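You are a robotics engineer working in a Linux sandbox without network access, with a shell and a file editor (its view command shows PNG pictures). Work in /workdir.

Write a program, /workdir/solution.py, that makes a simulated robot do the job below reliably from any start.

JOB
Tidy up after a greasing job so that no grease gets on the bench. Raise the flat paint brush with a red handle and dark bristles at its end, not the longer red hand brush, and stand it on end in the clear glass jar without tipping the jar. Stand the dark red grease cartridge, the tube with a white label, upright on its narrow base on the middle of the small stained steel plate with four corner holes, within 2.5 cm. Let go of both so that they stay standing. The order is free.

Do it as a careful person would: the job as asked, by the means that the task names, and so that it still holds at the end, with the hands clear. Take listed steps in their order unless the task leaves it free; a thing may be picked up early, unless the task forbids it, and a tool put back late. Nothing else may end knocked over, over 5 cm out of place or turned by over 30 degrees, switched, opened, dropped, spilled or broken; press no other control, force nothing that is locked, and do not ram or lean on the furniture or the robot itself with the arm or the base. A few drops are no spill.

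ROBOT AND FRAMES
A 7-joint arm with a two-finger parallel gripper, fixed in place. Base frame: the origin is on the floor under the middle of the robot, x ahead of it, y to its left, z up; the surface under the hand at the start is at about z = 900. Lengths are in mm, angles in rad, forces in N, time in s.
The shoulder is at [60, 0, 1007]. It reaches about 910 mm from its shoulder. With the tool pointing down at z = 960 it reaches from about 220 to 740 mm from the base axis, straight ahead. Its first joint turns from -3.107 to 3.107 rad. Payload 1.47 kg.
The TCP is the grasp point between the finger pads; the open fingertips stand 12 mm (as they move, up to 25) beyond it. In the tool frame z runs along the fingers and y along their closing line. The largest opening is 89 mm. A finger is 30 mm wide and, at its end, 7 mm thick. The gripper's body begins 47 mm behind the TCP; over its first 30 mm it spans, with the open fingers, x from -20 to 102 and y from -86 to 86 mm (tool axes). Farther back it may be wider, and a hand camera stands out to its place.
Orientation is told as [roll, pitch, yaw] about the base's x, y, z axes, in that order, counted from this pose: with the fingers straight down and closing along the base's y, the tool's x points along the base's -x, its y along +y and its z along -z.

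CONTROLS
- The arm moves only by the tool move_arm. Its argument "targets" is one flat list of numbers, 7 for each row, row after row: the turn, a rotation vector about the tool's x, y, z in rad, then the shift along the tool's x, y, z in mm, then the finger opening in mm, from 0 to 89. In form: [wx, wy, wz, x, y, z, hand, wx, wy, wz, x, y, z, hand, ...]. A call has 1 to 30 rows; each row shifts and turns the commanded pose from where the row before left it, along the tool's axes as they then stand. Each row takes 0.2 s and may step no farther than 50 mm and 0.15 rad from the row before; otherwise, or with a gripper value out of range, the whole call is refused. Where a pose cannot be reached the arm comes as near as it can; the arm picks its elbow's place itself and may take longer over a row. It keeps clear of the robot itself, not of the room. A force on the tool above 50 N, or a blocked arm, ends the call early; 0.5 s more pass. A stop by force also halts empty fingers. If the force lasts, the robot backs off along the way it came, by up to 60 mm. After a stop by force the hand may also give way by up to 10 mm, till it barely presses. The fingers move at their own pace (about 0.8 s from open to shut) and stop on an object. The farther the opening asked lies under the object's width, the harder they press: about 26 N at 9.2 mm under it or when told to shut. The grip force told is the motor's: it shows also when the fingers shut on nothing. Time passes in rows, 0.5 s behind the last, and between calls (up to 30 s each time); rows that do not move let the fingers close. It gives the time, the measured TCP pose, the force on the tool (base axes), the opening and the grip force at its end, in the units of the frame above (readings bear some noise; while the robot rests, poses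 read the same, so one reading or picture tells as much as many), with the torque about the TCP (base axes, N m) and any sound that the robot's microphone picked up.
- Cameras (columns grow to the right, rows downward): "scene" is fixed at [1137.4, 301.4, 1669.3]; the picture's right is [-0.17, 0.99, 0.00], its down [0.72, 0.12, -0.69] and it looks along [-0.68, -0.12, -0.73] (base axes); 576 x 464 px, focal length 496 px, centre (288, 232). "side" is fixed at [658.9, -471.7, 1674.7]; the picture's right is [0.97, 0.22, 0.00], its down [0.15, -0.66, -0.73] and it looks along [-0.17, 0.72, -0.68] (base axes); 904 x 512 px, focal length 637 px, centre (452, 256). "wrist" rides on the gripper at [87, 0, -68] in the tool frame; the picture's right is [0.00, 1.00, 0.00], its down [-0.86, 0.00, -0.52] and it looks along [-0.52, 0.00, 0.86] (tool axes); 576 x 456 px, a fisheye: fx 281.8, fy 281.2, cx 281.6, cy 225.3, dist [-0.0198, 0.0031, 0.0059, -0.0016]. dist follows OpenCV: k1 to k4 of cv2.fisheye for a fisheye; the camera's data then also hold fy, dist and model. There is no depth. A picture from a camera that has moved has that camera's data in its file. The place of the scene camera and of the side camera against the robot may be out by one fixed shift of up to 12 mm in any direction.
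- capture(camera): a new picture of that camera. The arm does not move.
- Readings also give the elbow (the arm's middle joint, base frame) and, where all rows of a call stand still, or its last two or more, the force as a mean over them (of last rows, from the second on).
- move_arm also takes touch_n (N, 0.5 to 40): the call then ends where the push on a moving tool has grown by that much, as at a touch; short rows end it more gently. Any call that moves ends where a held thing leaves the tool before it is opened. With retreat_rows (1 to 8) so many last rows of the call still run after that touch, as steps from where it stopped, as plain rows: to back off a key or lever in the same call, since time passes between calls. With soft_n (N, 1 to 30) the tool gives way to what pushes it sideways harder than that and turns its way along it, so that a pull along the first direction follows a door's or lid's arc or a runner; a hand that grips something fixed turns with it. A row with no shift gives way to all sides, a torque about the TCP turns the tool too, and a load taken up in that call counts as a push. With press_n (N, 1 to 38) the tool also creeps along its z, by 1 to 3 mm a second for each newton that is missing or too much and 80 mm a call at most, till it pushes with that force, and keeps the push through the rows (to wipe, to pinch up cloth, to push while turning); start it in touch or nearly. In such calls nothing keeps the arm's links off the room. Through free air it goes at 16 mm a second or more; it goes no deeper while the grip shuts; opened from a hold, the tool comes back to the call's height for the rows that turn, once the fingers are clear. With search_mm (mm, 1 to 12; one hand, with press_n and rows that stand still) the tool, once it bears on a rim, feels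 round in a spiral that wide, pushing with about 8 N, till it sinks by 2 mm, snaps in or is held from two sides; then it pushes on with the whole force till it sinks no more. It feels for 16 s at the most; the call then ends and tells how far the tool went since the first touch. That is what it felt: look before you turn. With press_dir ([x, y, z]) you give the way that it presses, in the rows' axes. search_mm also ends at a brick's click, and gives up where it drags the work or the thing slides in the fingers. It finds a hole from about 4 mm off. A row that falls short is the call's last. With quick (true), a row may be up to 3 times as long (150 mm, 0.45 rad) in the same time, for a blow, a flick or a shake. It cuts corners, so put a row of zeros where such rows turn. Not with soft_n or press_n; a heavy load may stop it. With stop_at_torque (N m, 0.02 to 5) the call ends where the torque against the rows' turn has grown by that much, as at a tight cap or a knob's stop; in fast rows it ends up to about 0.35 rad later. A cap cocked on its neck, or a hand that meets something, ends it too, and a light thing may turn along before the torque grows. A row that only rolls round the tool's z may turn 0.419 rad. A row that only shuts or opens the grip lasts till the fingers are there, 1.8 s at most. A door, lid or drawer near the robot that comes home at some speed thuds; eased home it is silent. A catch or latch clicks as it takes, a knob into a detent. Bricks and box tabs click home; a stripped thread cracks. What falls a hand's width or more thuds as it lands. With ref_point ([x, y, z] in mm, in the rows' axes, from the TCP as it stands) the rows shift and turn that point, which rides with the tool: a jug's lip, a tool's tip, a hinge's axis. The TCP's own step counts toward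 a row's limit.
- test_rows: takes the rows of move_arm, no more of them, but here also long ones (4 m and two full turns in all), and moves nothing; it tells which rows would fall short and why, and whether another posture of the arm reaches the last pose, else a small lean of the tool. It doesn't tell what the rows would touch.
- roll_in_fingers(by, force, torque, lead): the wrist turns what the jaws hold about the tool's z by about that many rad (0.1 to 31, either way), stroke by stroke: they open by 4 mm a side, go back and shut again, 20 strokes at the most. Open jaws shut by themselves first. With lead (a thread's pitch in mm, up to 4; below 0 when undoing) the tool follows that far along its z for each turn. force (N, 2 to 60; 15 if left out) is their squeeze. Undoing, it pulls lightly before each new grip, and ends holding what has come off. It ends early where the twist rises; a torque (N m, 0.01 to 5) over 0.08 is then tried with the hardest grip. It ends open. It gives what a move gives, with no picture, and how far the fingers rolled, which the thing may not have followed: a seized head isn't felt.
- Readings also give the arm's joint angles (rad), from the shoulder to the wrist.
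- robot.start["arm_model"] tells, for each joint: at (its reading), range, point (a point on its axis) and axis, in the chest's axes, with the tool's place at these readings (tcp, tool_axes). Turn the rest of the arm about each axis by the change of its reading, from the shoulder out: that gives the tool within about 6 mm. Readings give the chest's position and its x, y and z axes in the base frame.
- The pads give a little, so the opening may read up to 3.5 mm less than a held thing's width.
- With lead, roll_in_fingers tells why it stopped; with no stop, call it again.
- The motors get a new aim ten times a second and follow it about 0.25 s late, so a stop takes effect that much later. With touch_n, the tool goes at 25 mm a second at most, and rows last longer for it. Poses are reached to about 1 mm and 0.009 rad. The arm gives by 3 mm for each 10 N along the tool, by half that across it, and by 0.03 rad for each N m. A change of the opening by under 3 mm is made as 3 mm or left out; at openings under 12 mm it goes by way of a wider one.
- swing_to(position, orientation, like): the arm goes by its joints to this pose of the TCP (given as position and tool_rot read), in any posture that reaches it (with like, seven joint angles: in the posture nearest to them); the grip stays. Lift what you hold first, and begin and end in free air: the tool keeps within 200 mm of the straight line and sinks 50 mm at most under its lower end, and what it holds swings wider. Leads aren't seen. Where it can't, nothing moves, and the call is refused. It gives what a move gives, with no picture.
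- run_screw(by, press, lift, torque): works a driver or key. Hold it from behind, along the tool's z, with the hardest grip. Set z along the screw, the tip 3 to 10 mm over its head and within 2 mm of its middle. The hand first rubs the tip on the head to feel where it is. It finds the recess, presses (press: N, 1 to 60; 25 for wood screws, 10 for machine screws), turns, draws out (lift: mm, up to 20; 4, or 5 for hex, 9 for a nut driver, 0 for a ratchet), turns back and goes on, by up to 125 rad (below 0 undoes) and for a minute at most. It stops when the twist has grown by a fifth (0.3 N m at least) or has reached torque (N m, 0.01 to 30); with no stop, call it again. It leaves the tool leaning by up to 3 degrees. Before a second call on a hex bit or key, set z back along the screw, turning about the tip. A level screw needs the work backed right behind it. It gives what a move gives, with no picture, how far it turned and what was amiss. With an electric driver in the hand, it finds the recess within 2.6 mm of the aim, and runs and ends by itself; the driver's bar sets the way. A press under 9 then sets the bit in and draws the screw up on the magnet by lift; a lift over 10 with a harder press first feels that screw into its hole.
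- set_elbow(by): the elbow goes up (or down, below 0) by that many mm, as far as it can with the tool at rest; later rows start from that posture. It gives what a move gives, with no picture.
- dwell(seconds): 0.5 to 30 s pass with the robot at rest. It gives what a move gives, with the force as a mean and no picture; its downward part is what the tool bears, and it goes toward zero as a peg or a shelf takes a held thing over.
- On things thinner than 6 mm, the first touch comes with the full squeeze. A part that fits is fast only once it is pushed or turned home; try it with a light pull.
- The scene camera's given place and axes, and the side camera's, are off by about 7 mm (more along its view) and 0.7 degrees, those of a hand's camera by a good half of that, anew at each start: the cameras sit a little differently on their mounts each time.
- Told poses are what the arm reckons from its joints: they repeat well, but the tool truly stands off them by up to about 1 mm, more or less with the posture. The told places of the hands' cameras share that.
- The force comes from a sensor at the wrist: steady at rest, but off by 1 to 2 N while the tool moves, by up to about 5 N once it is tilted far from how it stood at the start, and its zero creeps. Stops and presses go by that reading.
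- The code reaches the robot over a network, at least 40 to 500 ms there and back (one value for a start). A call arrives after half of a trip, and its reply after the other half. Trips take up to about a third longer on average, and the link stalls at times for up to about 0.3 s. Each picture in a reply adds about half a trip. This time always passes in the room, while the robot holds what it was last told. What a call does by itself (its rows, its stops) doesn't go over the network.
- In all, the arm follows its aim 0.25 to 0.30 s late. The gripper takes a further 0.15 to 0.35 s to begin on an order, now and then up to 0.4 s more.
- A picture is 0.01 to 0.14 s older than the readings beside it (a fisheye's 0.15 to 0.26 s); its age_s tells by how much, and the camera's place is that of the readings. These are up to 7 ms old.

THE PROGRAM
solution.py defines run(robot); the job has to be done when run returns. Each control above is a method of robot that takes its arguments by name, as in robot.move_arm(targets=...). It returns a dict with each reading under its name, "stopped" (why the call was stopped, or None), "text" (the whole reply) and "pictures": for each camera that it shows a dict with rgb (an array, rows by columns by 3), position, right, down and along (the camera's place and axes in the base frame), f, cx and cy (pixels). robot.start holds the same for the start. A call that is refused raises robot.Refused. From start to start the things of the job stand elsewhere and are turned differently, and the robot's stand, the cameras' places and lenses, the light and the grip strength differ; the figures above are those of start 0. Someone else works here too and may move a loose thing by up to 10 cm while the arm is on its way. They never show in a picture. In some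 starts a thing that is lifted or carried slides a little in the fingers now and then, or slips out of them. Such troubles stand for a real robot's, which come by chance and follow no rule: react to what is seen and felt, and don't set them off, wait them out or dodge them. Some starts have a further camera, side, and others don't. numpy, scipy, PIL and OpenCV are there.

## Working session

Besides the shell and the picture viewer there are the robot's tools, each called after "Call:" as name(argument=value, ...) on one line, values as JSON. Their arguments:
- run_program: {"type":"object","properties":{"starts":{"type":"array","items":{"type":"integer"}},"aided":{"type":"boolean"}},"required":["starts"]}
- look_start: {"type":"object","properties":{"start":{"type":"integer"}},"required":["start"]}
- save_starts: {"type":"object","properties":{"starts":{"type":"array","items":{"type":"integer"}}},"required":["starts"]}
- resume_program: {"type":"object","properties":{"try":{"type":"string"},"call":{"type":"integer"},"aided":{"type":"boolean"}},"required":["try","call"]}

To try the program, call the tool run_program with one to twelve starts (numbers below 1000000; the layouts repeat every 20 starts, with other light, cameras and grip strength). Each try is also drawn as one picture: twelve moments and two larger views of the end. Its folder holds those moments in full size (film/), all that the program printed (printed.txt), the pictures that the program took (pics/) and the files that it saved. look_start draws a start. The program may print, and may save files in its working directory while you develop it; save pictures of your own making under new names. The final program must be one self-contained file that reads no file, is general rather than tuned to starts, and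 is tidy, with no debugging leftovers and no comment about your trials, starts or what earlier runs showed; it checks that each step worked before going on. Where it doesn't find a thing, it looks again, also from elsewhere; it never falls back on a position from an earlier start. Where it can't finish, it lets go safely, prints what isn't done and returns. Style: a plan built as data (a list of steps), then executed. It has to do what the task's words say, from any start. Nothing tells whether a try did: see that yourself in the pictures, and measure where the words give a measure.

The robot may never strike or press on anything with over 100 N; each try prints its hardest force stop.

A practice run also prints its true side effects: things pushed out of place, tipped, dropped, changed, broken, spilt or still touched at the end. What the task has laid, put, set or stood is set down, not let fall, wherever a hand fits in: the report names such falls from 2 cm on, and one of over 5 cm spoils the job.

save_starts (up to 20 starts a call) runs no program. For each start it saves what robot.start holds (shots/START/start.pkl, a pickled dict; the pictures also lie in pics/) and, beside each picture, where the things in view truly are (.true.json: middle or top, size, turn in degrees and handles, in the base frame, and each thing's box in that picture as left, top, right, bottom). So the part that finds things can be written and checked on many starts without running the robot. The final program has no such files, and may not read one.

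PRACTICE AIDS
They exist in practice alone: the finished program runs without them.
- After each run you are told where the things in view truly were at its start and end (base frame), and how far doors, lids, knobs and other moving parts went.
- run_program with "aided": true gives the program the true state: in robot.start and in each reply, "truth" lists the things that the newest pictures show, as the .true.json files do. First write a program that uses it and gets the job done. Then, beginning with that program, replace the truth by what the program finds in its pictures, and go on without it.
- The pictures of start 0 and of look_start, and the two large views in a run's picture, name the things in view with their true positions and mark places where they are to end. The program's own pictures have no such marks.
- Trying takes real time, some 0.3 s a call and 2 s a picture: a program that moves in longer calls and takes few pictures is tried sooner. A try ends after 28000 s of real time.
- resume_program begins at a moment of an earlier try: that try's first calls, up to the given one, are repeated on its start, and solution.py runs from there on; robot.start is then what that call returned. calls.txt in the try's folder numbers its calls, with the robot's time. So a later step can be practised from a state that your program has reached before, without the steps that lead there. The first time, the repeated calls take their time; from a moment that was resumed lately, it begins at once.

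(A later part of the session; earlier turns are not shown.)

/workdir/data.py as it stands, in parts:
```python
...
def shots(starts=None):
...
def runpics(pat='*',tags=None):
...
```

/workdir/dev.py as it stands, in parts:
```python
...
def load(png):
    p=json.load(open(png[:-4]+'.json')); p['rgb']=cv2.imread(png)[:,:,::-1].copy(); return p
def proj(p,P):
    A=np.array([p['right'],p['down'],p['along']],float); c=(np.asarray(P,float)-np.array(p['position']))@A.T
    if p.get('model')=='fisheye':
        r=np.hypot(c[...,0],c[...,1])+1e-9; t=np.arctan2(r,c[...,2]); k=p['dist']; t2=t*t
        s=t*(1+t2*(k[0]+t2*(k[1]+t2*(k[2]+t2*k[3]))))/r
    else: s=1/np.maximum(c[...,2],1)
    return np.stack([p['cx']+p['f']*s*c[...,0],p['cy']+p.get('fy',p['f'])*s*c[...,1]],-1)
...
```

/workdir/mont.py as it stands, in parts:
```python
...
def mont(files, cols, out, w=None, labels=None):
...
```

```bash
cd /workdir && ls && cat aided1.py && cat dev.py data.py mont.py
```

```text
aided1.py
data.py
dev.py
kin.py
mont.py
pics
runs
shots
solution.py
start0
summ.py
view
import numpy as np, json
from scipy.spatial.transform import Rotation as Rot
UP=np.array([0,0,1.]); SH=np.array([60,0,1007.])
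def rv(v): return Rot.from_rotvec(v).as_matrix()
def rot_of(rpy): return Rot.from_euler('xyz',rpy).as_matrix()@np.diag([-1.,1.,-1.])
def rpy_of(R): return Rot.from_matrix(R@np.diag([-1.,1.,-1.])).as_euler('xyz')
def wrap(a): return (a+np.pi)%(2*np.pi)-np.pi
def dirv(a): return np.array([np.cos(a),np.sin(a),0])
def az(p): return np.arctan2(p[1]-SH[1],p[0]-SH[0])
def att(spin,lean=(0,0,0)): return rv(np.cross(lean,UP))@rv(spin*UP)@np.diag([1.,-1,-1])
def split(R):
    z=R[:,2]; h=z*[1,1,0]; n=np.linalg.norm(h); lean=h/max(n,1e-9)*np.arctan2(n,-z[2])
    x=rv(-np.cross(lean,UP))@R[:,0]
    return np.arctan2(x[1],x[0]),lean
def stretch(p,R):
    d=p-247*R[:,2]-SH; a=d@R[:,2]
    return np.hypot(a,np.linalg.norm(d-a*R[:,2])-76)
def pull(p,R):
    p=np.array(p,float)
    while stretch(p,R)>644: p=p-2*dirv(az(p))
    return p
def reach_att(p,spin,t0=0,lim=632):
    for t in np.arange(t0,1.2,.01):
        R=att(spin,t*dirv(az(p)))
        if stretch(p,R)<lim: break
    return R
class Lost(Exception): pass
def run(robot):
    st={'r':robot.start,'gap':89}; T={}; LOG=[]
    def note(r,tag):
        for o in r['truth']: T[o['name']]=o
        p=np.array(st['r']['position']); R=rot_of(st['r']['tool_rot'])
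        s=f"{tag:10s} t={st['r']['t']} p={p} gap={st['r']['finger_gap']} gf={st['r']['gripper_force']} F={st['r']['ft_force']} q={np.round(st['r']['joint angles'],1)} {(r['stopped'] or '')[:50]}"
        s+=str({k:r[k] for k in r if 'reach' in k or 'sound' in k or 'hear' in k} or '')
        for n in ('paint brush','brush jar','grease cartridge','steel plate'):
            o=T[n]; key=(o['centre'],o['yaw'],o['tilt'])
            if st.get(n)!=key: s+=f"\n      {n}: {key} in hand {np.round(R.T@(np.array(o['centre'])-p),1)}"+(f" h {np.round(R.T@(np.array(o['handles'][0])-p),1)}" if 'handles' in o else '')
            st[n]=key
        print(s)
        if 'left the tool' in (r['stopped'] or ''): raise Lost
    def pose(): return np.array(st['r']['position']),rot_of(st['r']['tool_rot'])
    def go(tag,p1,R1=None,step=40,turn=.12,**k):
        p0,Ra=pose(); R1=Ra if R1 is None else R1; p1=pull(p1,R1)
        s0,l0=split(Ra); s1,l1=split(R1)
        g=az(p0)-st['r']['joint angles'][6]; s0=g+wrap(s0-g)
        s1=az(p1)+wrap(s1-az(p1))
        n=max(1,int(np.ceil(max(np.linalg.norm(p1-p0)/step,(abs(s1-s0)+np.linalg.norm(l1-l0))/turn))))
        u=np.linspace(0,1,n+1); rows=[]; p,R=p0,Ra
        for a in u[1:]:
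            Q=att(s0+a*(s1-s0),l0+a*(l1-l0)); q=pull(p0+a*(p1-p0),Q)
            rows.append([*Rot.from_matrix(R.T@Q).as_rotvec(),*(R.T@(q-p)),st['gap']]); p,R=q,Q
        while rows:
            st['r']=robot.move_arm(targets=[float(v) for row in rows[:30] for v in row],**k); rows=rows[30:]
            if st['r']['stopped']: break
        note(st['r'],tag)
    def swing(p,R):
        st['r']=robot.swing_to(position=list(map(float,pull(p,R))),orientation=list(map(float,rpy_of(R))),like=[float(az(p)),0,0,1.7,0,1.0,0]); note(st['r'],'swing')
    def grip(g):
        st['gap']=g; st['r']=robot.move_arm(targets=[0,0,0,0,0,0,g]); note(st['r'],f'grip{g}')
    def cap(tag,c='wrist'):
        r=robot.capture(camera=c)
        for o in r['truth']: T[o['name']]=o
        LOG.append(dict(tag=tag,cam=c,truth={n:T[n] for n in ('paint brush','brush jar','grease cartridge','steel plate')},seen=[o['name'] for o in r['truth']],position=st['r']['position'],tool_rot=st['r']['tool_rot'],gap=st['r']['finger_gap']))
        json.dump(LOG,open('log.json','w'))
    def C(n): return np.array(T[n]['centre'])
    def at(p,z): return np.array([p[0],p[1],z])
    def look(n,z,sw=False):
        a=az(C(n)); R=att(a,.54*dirv(a))
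        if sw: swing(at(C(n)-40*dirv(a),z),R)
        else: go('look',at(C(n)-40*dirv(a),z),R)
        cap('look '+n)
    def brush():
        st['gap']=60
        for k in range(4):
            b=dirv(np.radians(T['paint brush']['yaw'])); c=C('paint brush'); g=at(c-38*b,927); spin=np.arctan2(-b[1],-b[0])
            R=reach_att(at(g,928),spin,lim=642); print('lean',np.round(R[2],2))
            go('over',at(g,1010),reach_att(at(g,1010),spin)); cap('over brush')
            if np.linalg.norm(C('paint brush')-c)>4: continue
            g=at(c-38*b,909)-17*R[:,2]; st['gap']=44
            go('down',g+24*UP,R,step=15); cap('at brush')
            if np.linalg.norm(C('paint brush')-c)>4: go('up',at(g,1000)); continue
            go('touch',g-12*UP,R,step=3,touch_n=3)
            if np.linalg.norm(C('paint brush')-c)>4: go('up',at(g,1000)); continue
            break
        p,R=pose(); go('ease',p+(1.5-9*abs(R[2,1]))*UP,R)
        grip(0); cap('gripped brush')
        p,R=pose(); bh=R.T@b; nh=R.T@UP; tip=R.T@(C('paint brush')+110*b-p)
        go('lift',at(p,960),step=15); cap('lifted brush')
        if st['r']['finger_gap']<10: raise Lost
        j=C('brush jar'); h=az(j)+1.15
        m=p+(at(j,p[2])-p)*0.2
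        go('rise',at(p,1030),step=20)
        go('turn',at(m,1040),att(h),step=25); cap('turned brush')
        Rp=np.column_stack([-UP,-dirv(h),np.cross(-UP,-dirv(h))])@np.column_stack([bh,nh,np.cross(bh,nh)]).T
        j=C('brush jar')
        go('upend',at(j-150*dirv(h)-150*dirv(h+np.pi/2),1020)-Rp@tip,Rp,step=25); cap('beside jar')
        for k in range(3):
            j=C('brush jar'); go('above',at(j,1010)-Rp@tip,Rp,step=25); cap('above jar'); cap('above jar','scene'); cap('above jar','side')
            if np.linalg.norm(C('brush jar')-j)<3: break
        go('in',at(j,930)-Rp@tip,Rp,step=15)
        Rp=rv(np.cross(UP,dirv(h))*np.radians(9))@Rp; j=j+9*dirv(h)
        go('lean',at(j,920)-Rp@tip,Rp,step=8,turn=.04)
        go('touch',at(j,895)-Rp@tip,Rp,step=3,touch_n=2); cap('in jar')
        grip(60); p,R=pose(); go('back',p-80*dirv(h),R,step=20); cap('back from jar')
        go('up',at(pose()[0],1220))
        st['gap']=89
    def cart():
        for k in range(3):
            c=C('grease cartridge'); R=reach_att(at(c,1130),az(c))
            go('over',at(c,1130),R); cap('over cart')
            if np.linalg.norm(C('grease cartridge')-c)>4: continue
            go('down',at(c,1060),R,step=20); cap('at cart')
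            if np.linalg.norm(C('grease cartridge')-c)>4: go('up',at(c,1130)); continue
            break
        grip(0); cap('gripped cart')
        p,R=pose(); go('lift',at(p,1085),step=15); cap('lifted cart')
        for k in range(3):
            pl=C('steel plate'); R2=rv(UP*(az(pl)-az(c)))@R
            go('carry',at(pl,1085),R2,step=25); cap('over plate')
            if np.linalg.norm(C('steel plate')-pl)<3: break
        go('touch',at(pl,1050),R2,step=3,touch_n=2); cap('on plate')
        grip(89); go('up',at(pl,1200),R2); cap('end')
    note(robot.start,'start')
    look('brush jar',1190,True)
    for k in range(3):
        try:
            look('paint brush',1110); brush(); break
        except Lost:
            print('LOST brush'); st['gap']=89; go('up',at(pose()[0],1150)); cap('lost brush','scene')
            if C('paint brush')[2]<890: break
    look('brush jar',1230,True); cap('brush in jar','scene')
    look('steel plate',1200); look('grease cartridge',1200)
    for k in range(3):
        try: cart(); break
        except Lost:
            print('LOST cart'); grip(89); go('up',at(pose()[0],1200)); look('grease cartridge',1200); cap('lost cart','scene'); print(T['grease cartridge'])
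            if T['grease cartridge']['tilt']>10: break
    print('\n'*3+'.'*1800);print('END',*[(n,T[n]['centre'],T[n]['tilt']) for n in ('paint brush','brush jar','grease cartridge','steel plate')])
import json, cv2, numpy as np
def load(png):
    p=json.load(open(png[:-4]+'.json')); p['rgb']=cv2.imread(png)[:,:,::-1].copy(); return p
def proj(p,P):
    A=np.array([p['right'],p['down'],p['along']],float); c=(np.asarray(P,float)-np.array(p['position']))@A.T
    if p.get('model')=='fisheye':
        r=np.hypot(c[...,0],c[...,1])+1e-9; t=np.arctan2(r,c[...,2]); k=p['dist']; t2=t*t
        s=t*(1+t2*(k[0]+t2*(k[1]+t2*(k[2]+t2*k[3]))))/r
    else: s=1/np.maximum(c[...,2],1)
    return np.stack([p['cx']+p['f']*s*c[...,0],p['cy']+p.get('fy',p['f'])*s*c[...,1]],-1)
def rect(p,o,u,v,nu,nv,res):
    a,b=np.meshgrid((np.arange(nu)-nu/2)*res,(np.arange(nv)-nv/2)*res)
    uv=proj(p,np.array(o)+a[...,None]*np.array(u)+b[...,None]*np.array(v)).astype(np.float32)
    return cv2.remap(p['rgb'],uv[...,0],uv[...,1],cv2.INTER_CUBIC)
def grid(im,res,step=10):
    im=im[:,:,::-1].copy(); h,w=im.shape[:2]
    for k in range(-30,31):
        x=int(w/2+k*step/res); y=int(h/2+k*step/res); c=(0,255,0) if k%5==0 else (255,255,0)
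        cv2.line(im,(x,0),(x,14),c,1); cv2.line(im,(0,y),(14,y),c,1)
        for j in range(-30,31):
            cv2.circle(im,(x,int(h/2+j*step/res)),1 if (k%5 or j%5) else 2,c,-1)
    return im
import glob,json,pickle,os,numpy as np
from dev import load
NAMES={'paint brush':'brush','brush jar':'jar','grease cartridge':'cartridge','steel plate':'plate'}
def shots(starts=None):
    for d in sorted(glob.glob('shots/*'),key=lambda d:int(d.split('/')[1])):
        s=int(d.split('/')[1])
        if starts is not None and s not in starts: continue
        T={}
        for f in glob.glob(d+'/pics/*.true.json'):
            for o in json.load(open(f))['things']:
                if o['name'] in NAMES: T[NAMES[o['name']]]=o
        yield s,pickle.load(open(d+'/start.pkl','rb')),T
def runpics(pat='*',tags=None):
    for d in sorted(glob.glob('runs/'+pat)):
        if not os.path.exists(d+'/log.json'): continue
        L=json.load(open(d+'/log.json')); F=[f for f in sorted(glob.glob(d+'/pics/*.png')) if '/000_' not in f]
        if len(L)!=len(F): continue
        for l,f in zip(L,F):
            if tags is None or l['tag'] in tags:
                yield f,l,{NAMES[k]:v for k,v in l['truth'].items()}
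import cv2, numpy as np, sys
def mont(files, cols, out, w=None, labels=None):
    ims=[cv2.imread(f) if isinstance(f,str) else f for f in files]
    if w: ims=[cv2.resize(i,(w,int(i.shape[0]*w/i.shape[1])),interpolation=cv2.INTER_AREA if w<i.shape[1] else cv2.INTER_CUBIC) for i in ims]
    H=max(i.shape[0] for i in ims); W=max(i.shape[1] for i in ims)
    rows=(len(ims)+cols-1)//cols
    M=np.zeros((rows*H,cols*W,3),np.uint8)
    for k,i in enumerate(ims):
        i=i.copy()
        if labels: cv2.putText(i,str(labels[k]),(5,20),0,0.6,(0,255,255),2)
        M[k//cols*H:k//cols*H+i.shape[0],k%cols*W:k%cols*W+i.shape[1]]=i
    cv2.imwrite(out,M)
```

View /workdir/start0/pics/000_scene.png

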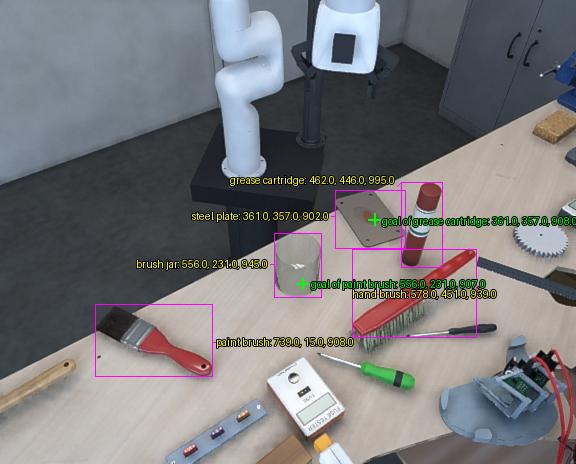

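View /workdir/start0/pics/000_side.png

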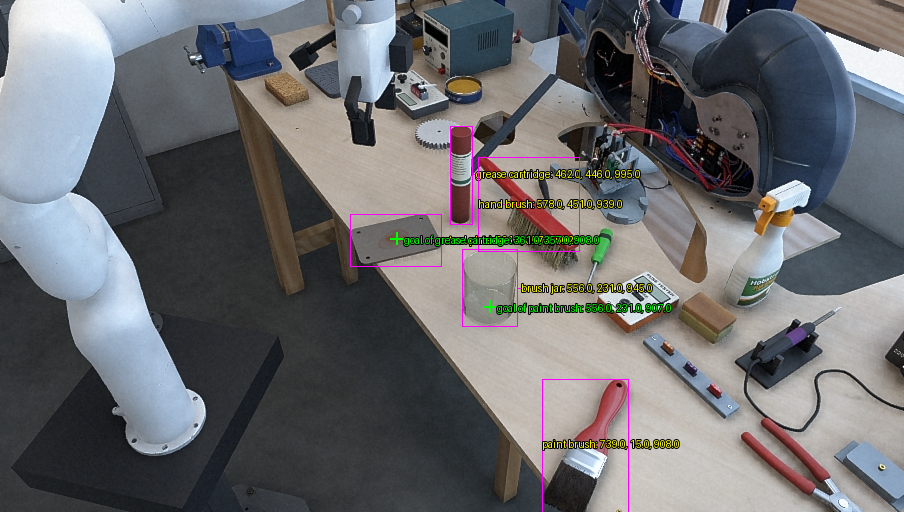

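```bash
cd /workdir && python3 -c "
from mont import mont
mont([f'shots/{s}/pics/000_scene.png' for s in range(0,20)],5,'view/sc.png',w=400,labels=list(range(20)))
from data import *
F=[(f,l) for f,l,T in runpics('00[56]*',['look brush jar','look paint brush','over brush','at brush','look steel plate','look grease cartridge','over cart','at cart','over plate','end','brush in jar','back from jar']) if l['cam']=='wrist']
print(len(F))
G=[x for x in F if 'start2' in x[0] or 'start6' in x[0]]
mont([f for f,l in G][:24],6,'view/wr.png',w=330,labels=[l['tag'] for f,l in G])
for s,st,T in shots([0]):
    print(st.keys()); print({k:{a:b for a,b in v.items() if a!='rgb'} for k,v in st['pictures'].items()}); print(T)
"
```

```text
138
dict_keys(['stopped', 'text', 't', 'position', 'tool_rot', 'ft_force', 'wrist_torque', 'finger_gap', 'gripper_force', 'joint angles', 'elbow', 'chest position', 'chest axes', 'pictures', 'arm_model'])
{'scene': {'position': array([1137.4,  301.4, 1669.3]), 'right': array([-0.1714,  0.9852,  0.    ]), 'down': array([ 0.716 ,  0.1245, -0.6869]), 'along': array([-0.6767, -0.1177, -0.7268]), 'f': 496.1, 'cx': 288.0, 'cy': 232.0, 'age_s': 0.097}, 'wrist': {'position': array([ 290.1,  268.7, 1272. ]), 'right': array([-5.e-04,  1.e+00, -6.e-04]), 'down': array([8.568e-01, 8.000e-04, 5.158e-01]), 'along': array([ 5.158e-01, -3.000e-04, -8.567e-01]), 'f': 281.8, 'cx': 281.6, 'cy': 225.3, 'fy': 281.2, 'dist': array([-0.0198,  0.0031,  0.0059, -0.0016]), 'model': 'fisheye', 'age_s': 0.238}, 'side': {'position': array([ 658.9, -471.7, 1674.7]), 'right': array([0.9744, 0.2246, 0.    ]), 'down': array([ 0.1524, -0.6611, -0.7347]), 'along': array([-0.165 ,  0.7159, -0.6784]), 'f': 637.2, 'cx': 452.0, 'cy': 256.0, 'age_s': 0.055}}
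{'brush': {'name': 'paint brush', 'centre': [739.0, 15.0, 908.0], 'size': [220.0, 51.0, 17.0], 'yaw': -107.0, 'tilt': 0, 'foot_top_z': [900.0, 917.0], 'handles': [[758.0, 77.0, 908.0]], 'box': [95, 304, 212, 376]}, 'jar': {'name': 'brush jar', 'centre': [556.0, 231.0, 945.0], 'size': [84.0, 84.0, 90.0], 'yaw': -72.0, 'tilt': 0, 'foot_top_z': [900.0, 990.0], 'box': [274, 233, 321, 297]}, 'cartridge': {'name': 'grease cartridge', 'centre': [462.0, 446.0, 995.0], 'size': [37.0, 37.0, 190.0], 'yaw': -124.0, 'tilt': 0, 'foot_top_z': [900.0, 1090.0], 'box': [401, 182, 442, 267]}, 'plate': {'name': 'steel plate', 'centre': [361.0, 357.0, 902.0], 'size': [147.0, 97.0, 5.0], 'yaw': -148.0, 'tilt': 0, 'foot_top_z': [900.0, 905.0], 'box': [335, 190, 405, 248]}}
```

View /workdir/view/sc.png

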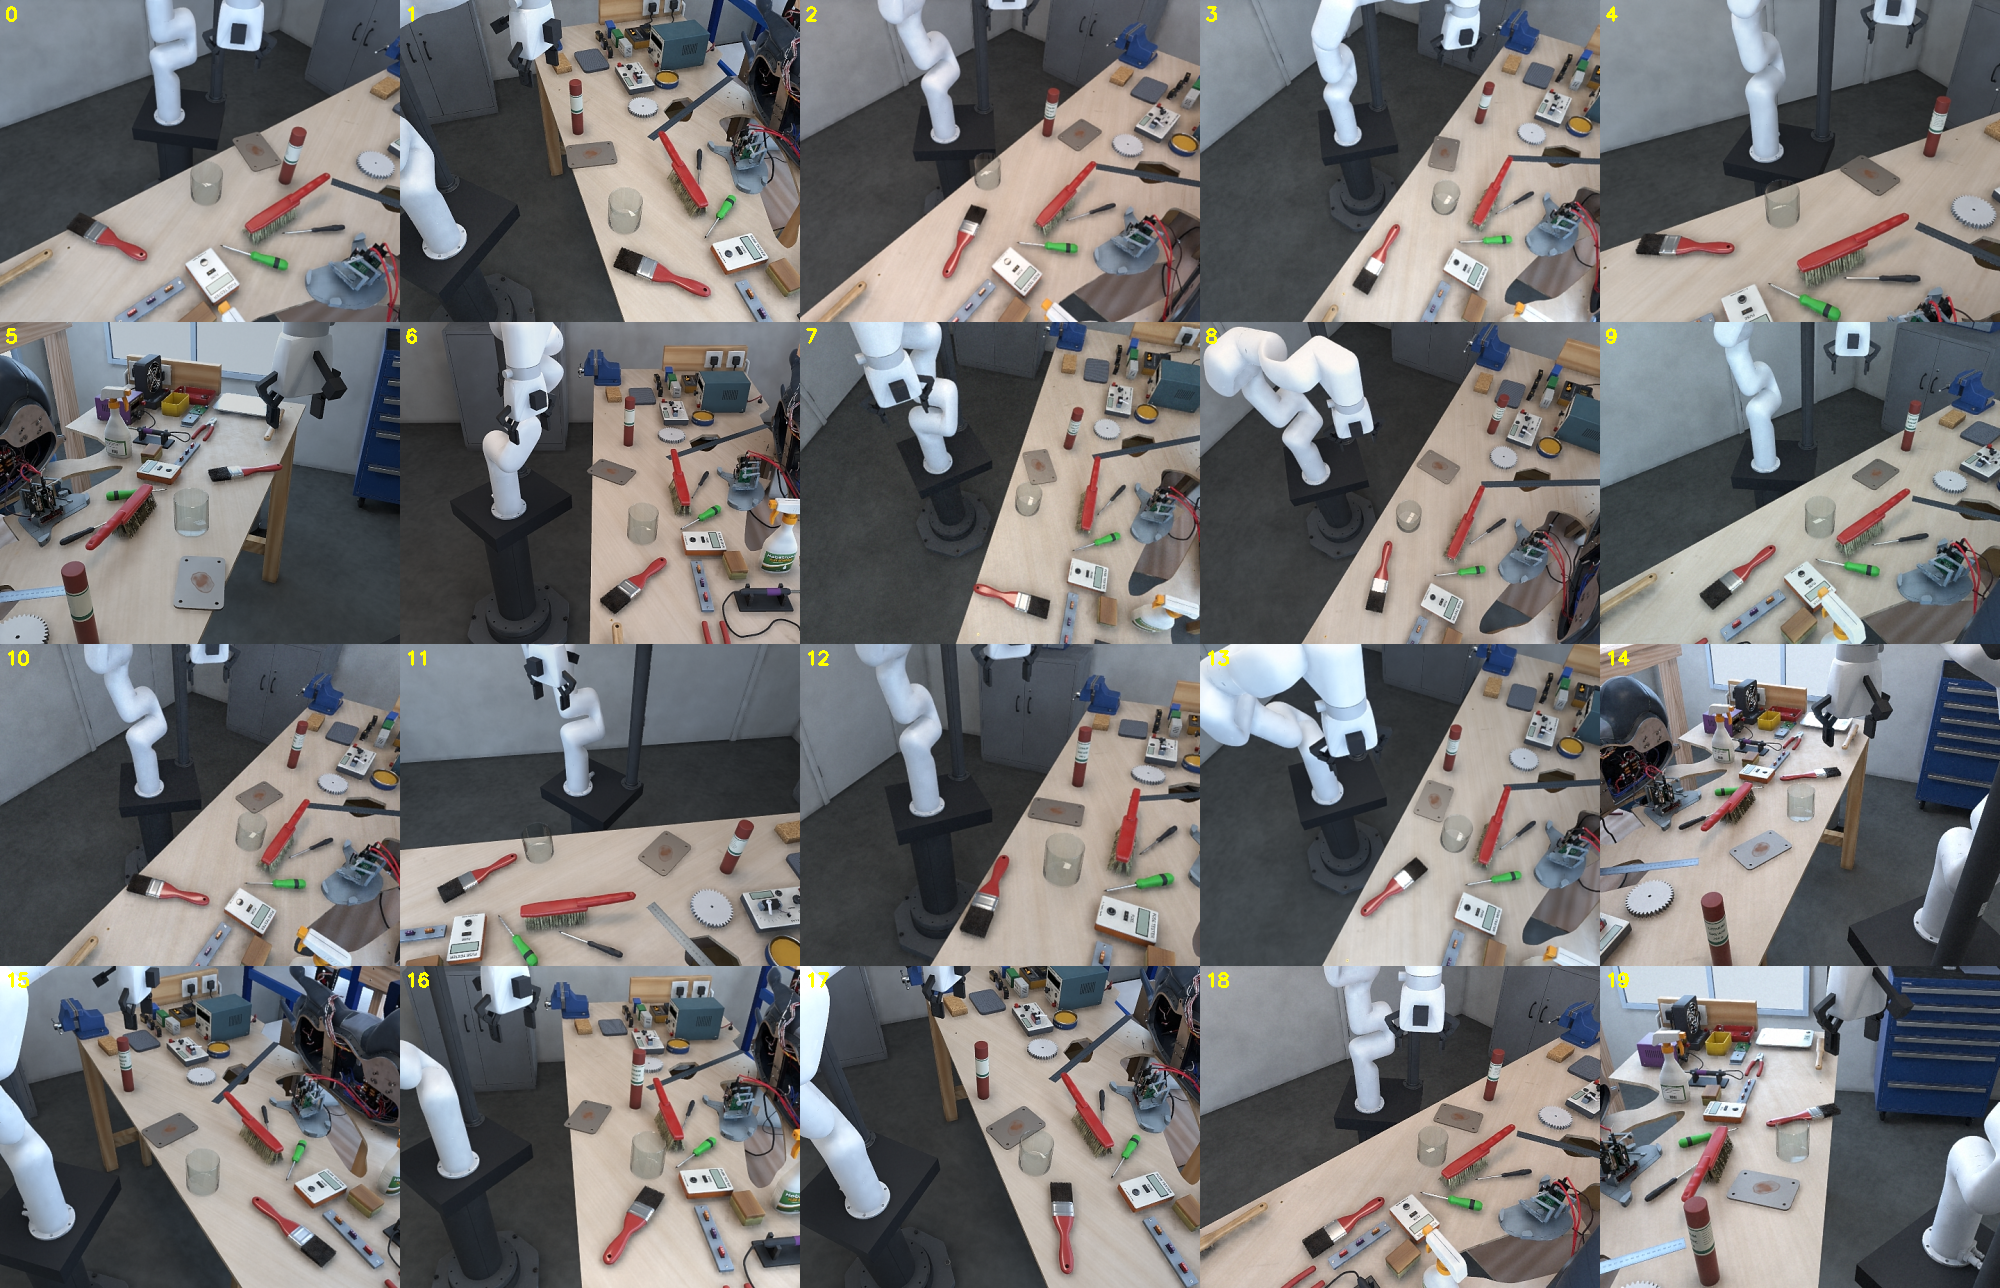

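View /workdir/view/wr.png

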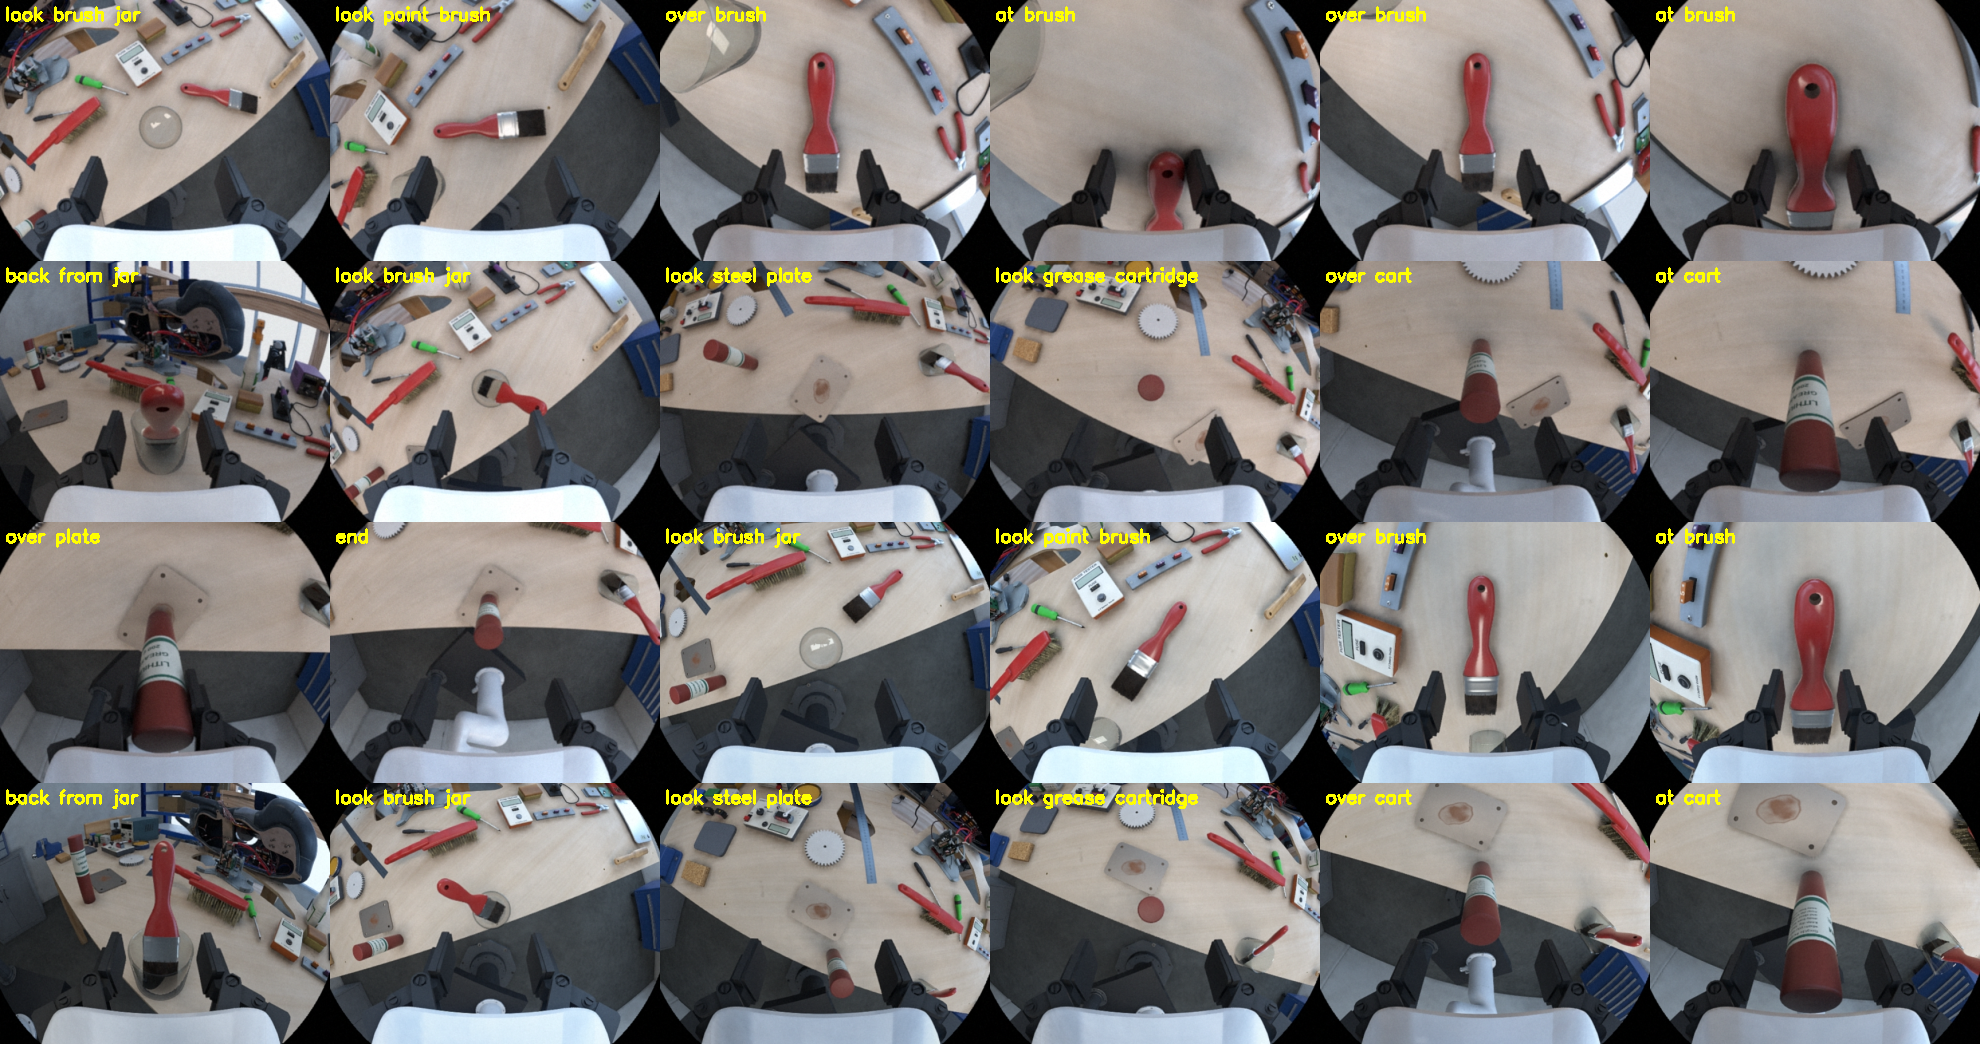

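```bash
cd /workdir && cat > stat1.py <<'E'
import numpy as np, cv2
from data import *
from dev import *
np.set_printoptions(precision=2,suppress=True,linewidth=200)
def samp(im,uv):
    uv=uv.reshape(-1,1,2).astype(np.float32)
    return cv2.remap(im,uv[...,0],uv[...,1],cv2.INTER_LINEAR,borderValue=(np.nan,)*3)[:,0]
def bench(p):
    r,a=np.meshgrid(np.arange(350,900,15),np.arange(-1.6,1.6,.025))
    P=np.stack([60+r*np.cos(a),r*np.sin(a),900+0*r],-1)
    c=samp(p['rgb'].astype(np.float32),proj(p,P)); c=c[np.isfinite(c[:,0])]
    c=c[(c.min(1)>70)&(c[:,0]>0.97*c[:,2])]
    return np.median(c,0) if len(c)>30 else np.array([190,170,155.]),len(c)
def feats(c,b):
    L=np.log(c+10)-np.log(b+10)
    return np.stack([L.mean(-1),L[...,0]-(L[...,1]+L[...,2])/2,L[...,0]-L[...,2],L[...,1]-(L[...,0]+L[...,2])/2],-1)
items=[]
for s,st,T in shots():
    for c,p in st['pictures'].items(): items.append((c,p,T))
for f,l,T in runpics('00[56]*',['look brush jar','look paint brush','over brush','look steel plate','over cart']):
    if l['cam']=='wrist': items.append(('close',load(f),T))
S={}
for c,p,T in items:
    if c=='wrist': continue
    b,n=bench(p); im=p['rgb'].astype(np.float32); k='close' if c=='close' else 'fixed'
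    def add(name,P,f=np.median):
        v=samp(im,proj(p,P)); 
        if np.isfinite(v).all() and v.max()>5: S.setdefault((k,name),[]).append(f(feats(v,b),0))
    S.setdefault((k,'bench'),[]).append([*b,n])
    if k=='close':
        o=T['brush']; 
        if o['tilt']<5 and o['centre'][2]<912:
            e=np.array([np.cos(np.radians(o['yaw'])),np.sin(np.radians(o['yaw'])),0]); c0=np.array(o['centre'])+[0,0,6]
            if np.linalg.norm(c0[:2]-p['position'][:2])<200:
                add('handle',c0+np.arange(-90,10,5)[:,None]*e); add('ferrule',c0+np.arange(24,48,2)[:,None]*e); add('bristle',c0+np.arange(62,100,4)[:,None]*e)
        o=T['cartridge']; c0=np.array(o['centre']); d=(np.array(p['position'])-c0)*[1,1,0]; n=np.linalg.norm(d)
        if 70<n<330 and o['tilt']<5:
            q=c0+18*d/n; add('cart low',q+np.arange(-80,-20,5)[:,None]*[0,0,1]); add('label',q+np.arange(5,50,2)[:,None]*[0,0,1]); add('cart top',c0[None]+[0,0,95]);add('cart hi',q+np.arange(65,90,5)[:,None]*[0,0,1])
        o=T['plate']; c0=np.array(o['centre'])+[0,0,3]
        if np.linalg.norm(c0[:2]-p['position'][:2])<200:
            e=np.array([np.cos(np.radians(o['yaw'])),np.sin(np.radians(o['yaw'])),0]); w=np.cross([0,0,1],e)
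            add('plate',np.array([c0+a*e+b_*w for a in(-50,50) for b_ in(-20,0,20)])); add('stain',np.array([c0+a*e+b_*w for a in(-10,0,10) for b_ in(-8,0,8)]))
for k,v in S.items():
    v=np.array(v); print(k,len(v),'p3',np.percentile(v,3,0),'p50',np.percentile(v,50,0),'p97',np.percentile(v,97,0))
for n in ('brush','jar','plate','cartridge'):
    C=np.array([T[n]['centre'] for s,st,T in shots()]); print(n,np.hypot(C[:,0]-60,C[:,1]).min(),np.hypot(C[:,0]-60,C[:,1]).max(),np.arctan2(C[:,1],C[:,0]-60).min(),np.arctan2(C[:,1],C[:,0]-60).max())
print(np.array([st['position'] for s,st,T in shots(range(20))]).T)
E
python3 stat1.py
```

```text
('fixed', 'bench') 80 p3 [ 162.9   155.86  147.18 1181.36] p50 [ 186.49  176.28  165.34 1729.  ] p97 [ 216.48  204.79  192.09 2117.41]
('close', 'bench') 71 p3 [156.81 149.3  142.62 336.3 ] p50 [ 184.12  176.06  166.02 1518.  ] p97 [ 207.47  195.27  185.73 1953.5 ]
('close', 'cart low') 27 p3 [-1.    0.21  0.2  -0.25] p50 [-0.86  0.33  0.34 -0.15] p97 [-0.69  0.51  0.51 -0.11]
('close', 'label') 27 p3 [-0.29 -0.18 -0.22  0.02] p50 [-0.05 -0.14 -0.17  0.03] p97 [ 0.07 -0.01  0.01  0.04]
('close', 'cart top') 27 p3 [-1.01  0.3   0.23 -0.34] p50 [-0.81  0.57  0.55 -0.3 ] p97 [-0.51  0.64  0.64 -0.24]
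('close', 'cart hi') 27 p3 [-1.16  0.4   0.39 -0.3 ] p50 [-0.97  0.53  0.52 -0.28] p97 [-0.88  0.57  0.59 -0.21]
('close', 'handle') 33 p3 [-0.8   0.34  0.26 -0.47] p50 [-0.61  0.69  0.63 -0.42] p97 [-0.22  0.86  0.85 -0.18]
('close', 'ferrule') 33 p3 [-0.53 -0.23 -0.3  -0.  ] p50 [-0.   -0.12 -0.15  0.  ] p97 [ 0.35 -0.06 -0.08  0.01]
('close', 'bristle') 33 p3 [-1.68 -0.16 -0.22 -0.04] p50 [-1.33 -0.03 -0.05 -0.02] p97 [-0.91  0.03  0.04 -0.  ]
('close', 'plate') 16 p3 [-0.44 -0.06 -0.08 -0.01] p50 [-0.11 -0.01 -0.01 -0.  ] p97 [-0.06  0.    0.   -0.  ]
('close', 'stain') 16 p3 [-0.85 -0.04 -0.07 -0.05] p50 [-0.46  0.2   0.24 -0.04] p97 [-0.38  0.22  0.27 -0.02]
brush 484.5307007816945 681.2121549121096 -0.08098633599715047 0.2888428484626991
jar 418.83648360666956 632.4555320336759 0.1687105501519992 0.6368501896478163
plate 373.3630940518894 562.474888328359 0.6690429981905736 1.2149680608112465
cartridge 428.56504757154426 772.378793080183 0.8372384670365379 1.527117831073482
[[ 376.6  301.4  201.7  247.9   67.9  360.   380.3  310.4  295.6  162.5  230.4  292.5  346.7  383.1  223.6  246.4  304.1  190.3  401.1  241.9]
 [ 269.1  249.7  249.   391.1  385.9  154.3  -94.5  -80.3  198.4  326.8  221.9  129.9  195.1   79.3  229.8  303.8  100.5  331.9  230.4  210.8]
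 [1204.6 1260.7 1292.3 1225.3 1221.7 1243.  1228.3 1293.3 1180.9 1211.6 1286.1 1280.8 1259.9 1236.6 1273.3 1249.1 1227.6 1232.3 1229.9 1275.2]]
```

```bash
cd /workdir && cat > stat2.py <<'E'
import numpy as np, cv2
from data import *
from dev import *
from mont import mont
items=[]
for s,st,T in shots(range(0,12)):
    for c,p in st['pictures'].items():
        if c!='wrist': items.append((f'{s}{c}',p,T))
for f,l,T in runpics('00[56]*',['look brush jar','look paint brush','turned brush','look steel plate']):
    if l['cam']=='wrist' and T['brush']['tilt']<10: items.append((l['tag'][5:],load(f),T))
A=[];B=[];Lb=[]
for n,p,T in items:
    c=np.array(T['jar']['centre']); u,v=proj(p,c); d=np.linalg.norm(c-p['position']); h=int(85*p['f']/d)
    H,W=p['rgb'].shape[:2]
    if not(20<u<W-20 and 20<v<H-20): continue
    im=cv2.getRectSubPix(p['rgb'],(2*h,2*h),(float(u),float(v))); im=cv2.resize(im,(160,160),interpolation=cv2.INTER_CUBIC)
    L=np.log(im.astype(np.float32)+10); L=cv2.GaussianBlur(L,(0,0),1.5)
    g=L[...,1]-.75*L[...,0]-.25*L[...,2]; g=np.clip(128+(g-np.median(g))*2500,0,255).astype(np.uint8)
    A.append(np.vstack([im[:,:,::-1],np.dstack([g]*3)])); Lb.append(n)
mont(A[:48],12,'view/jar.png',labels=Lb)
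E
python3 stat2.py
```

```text
(no output)
```

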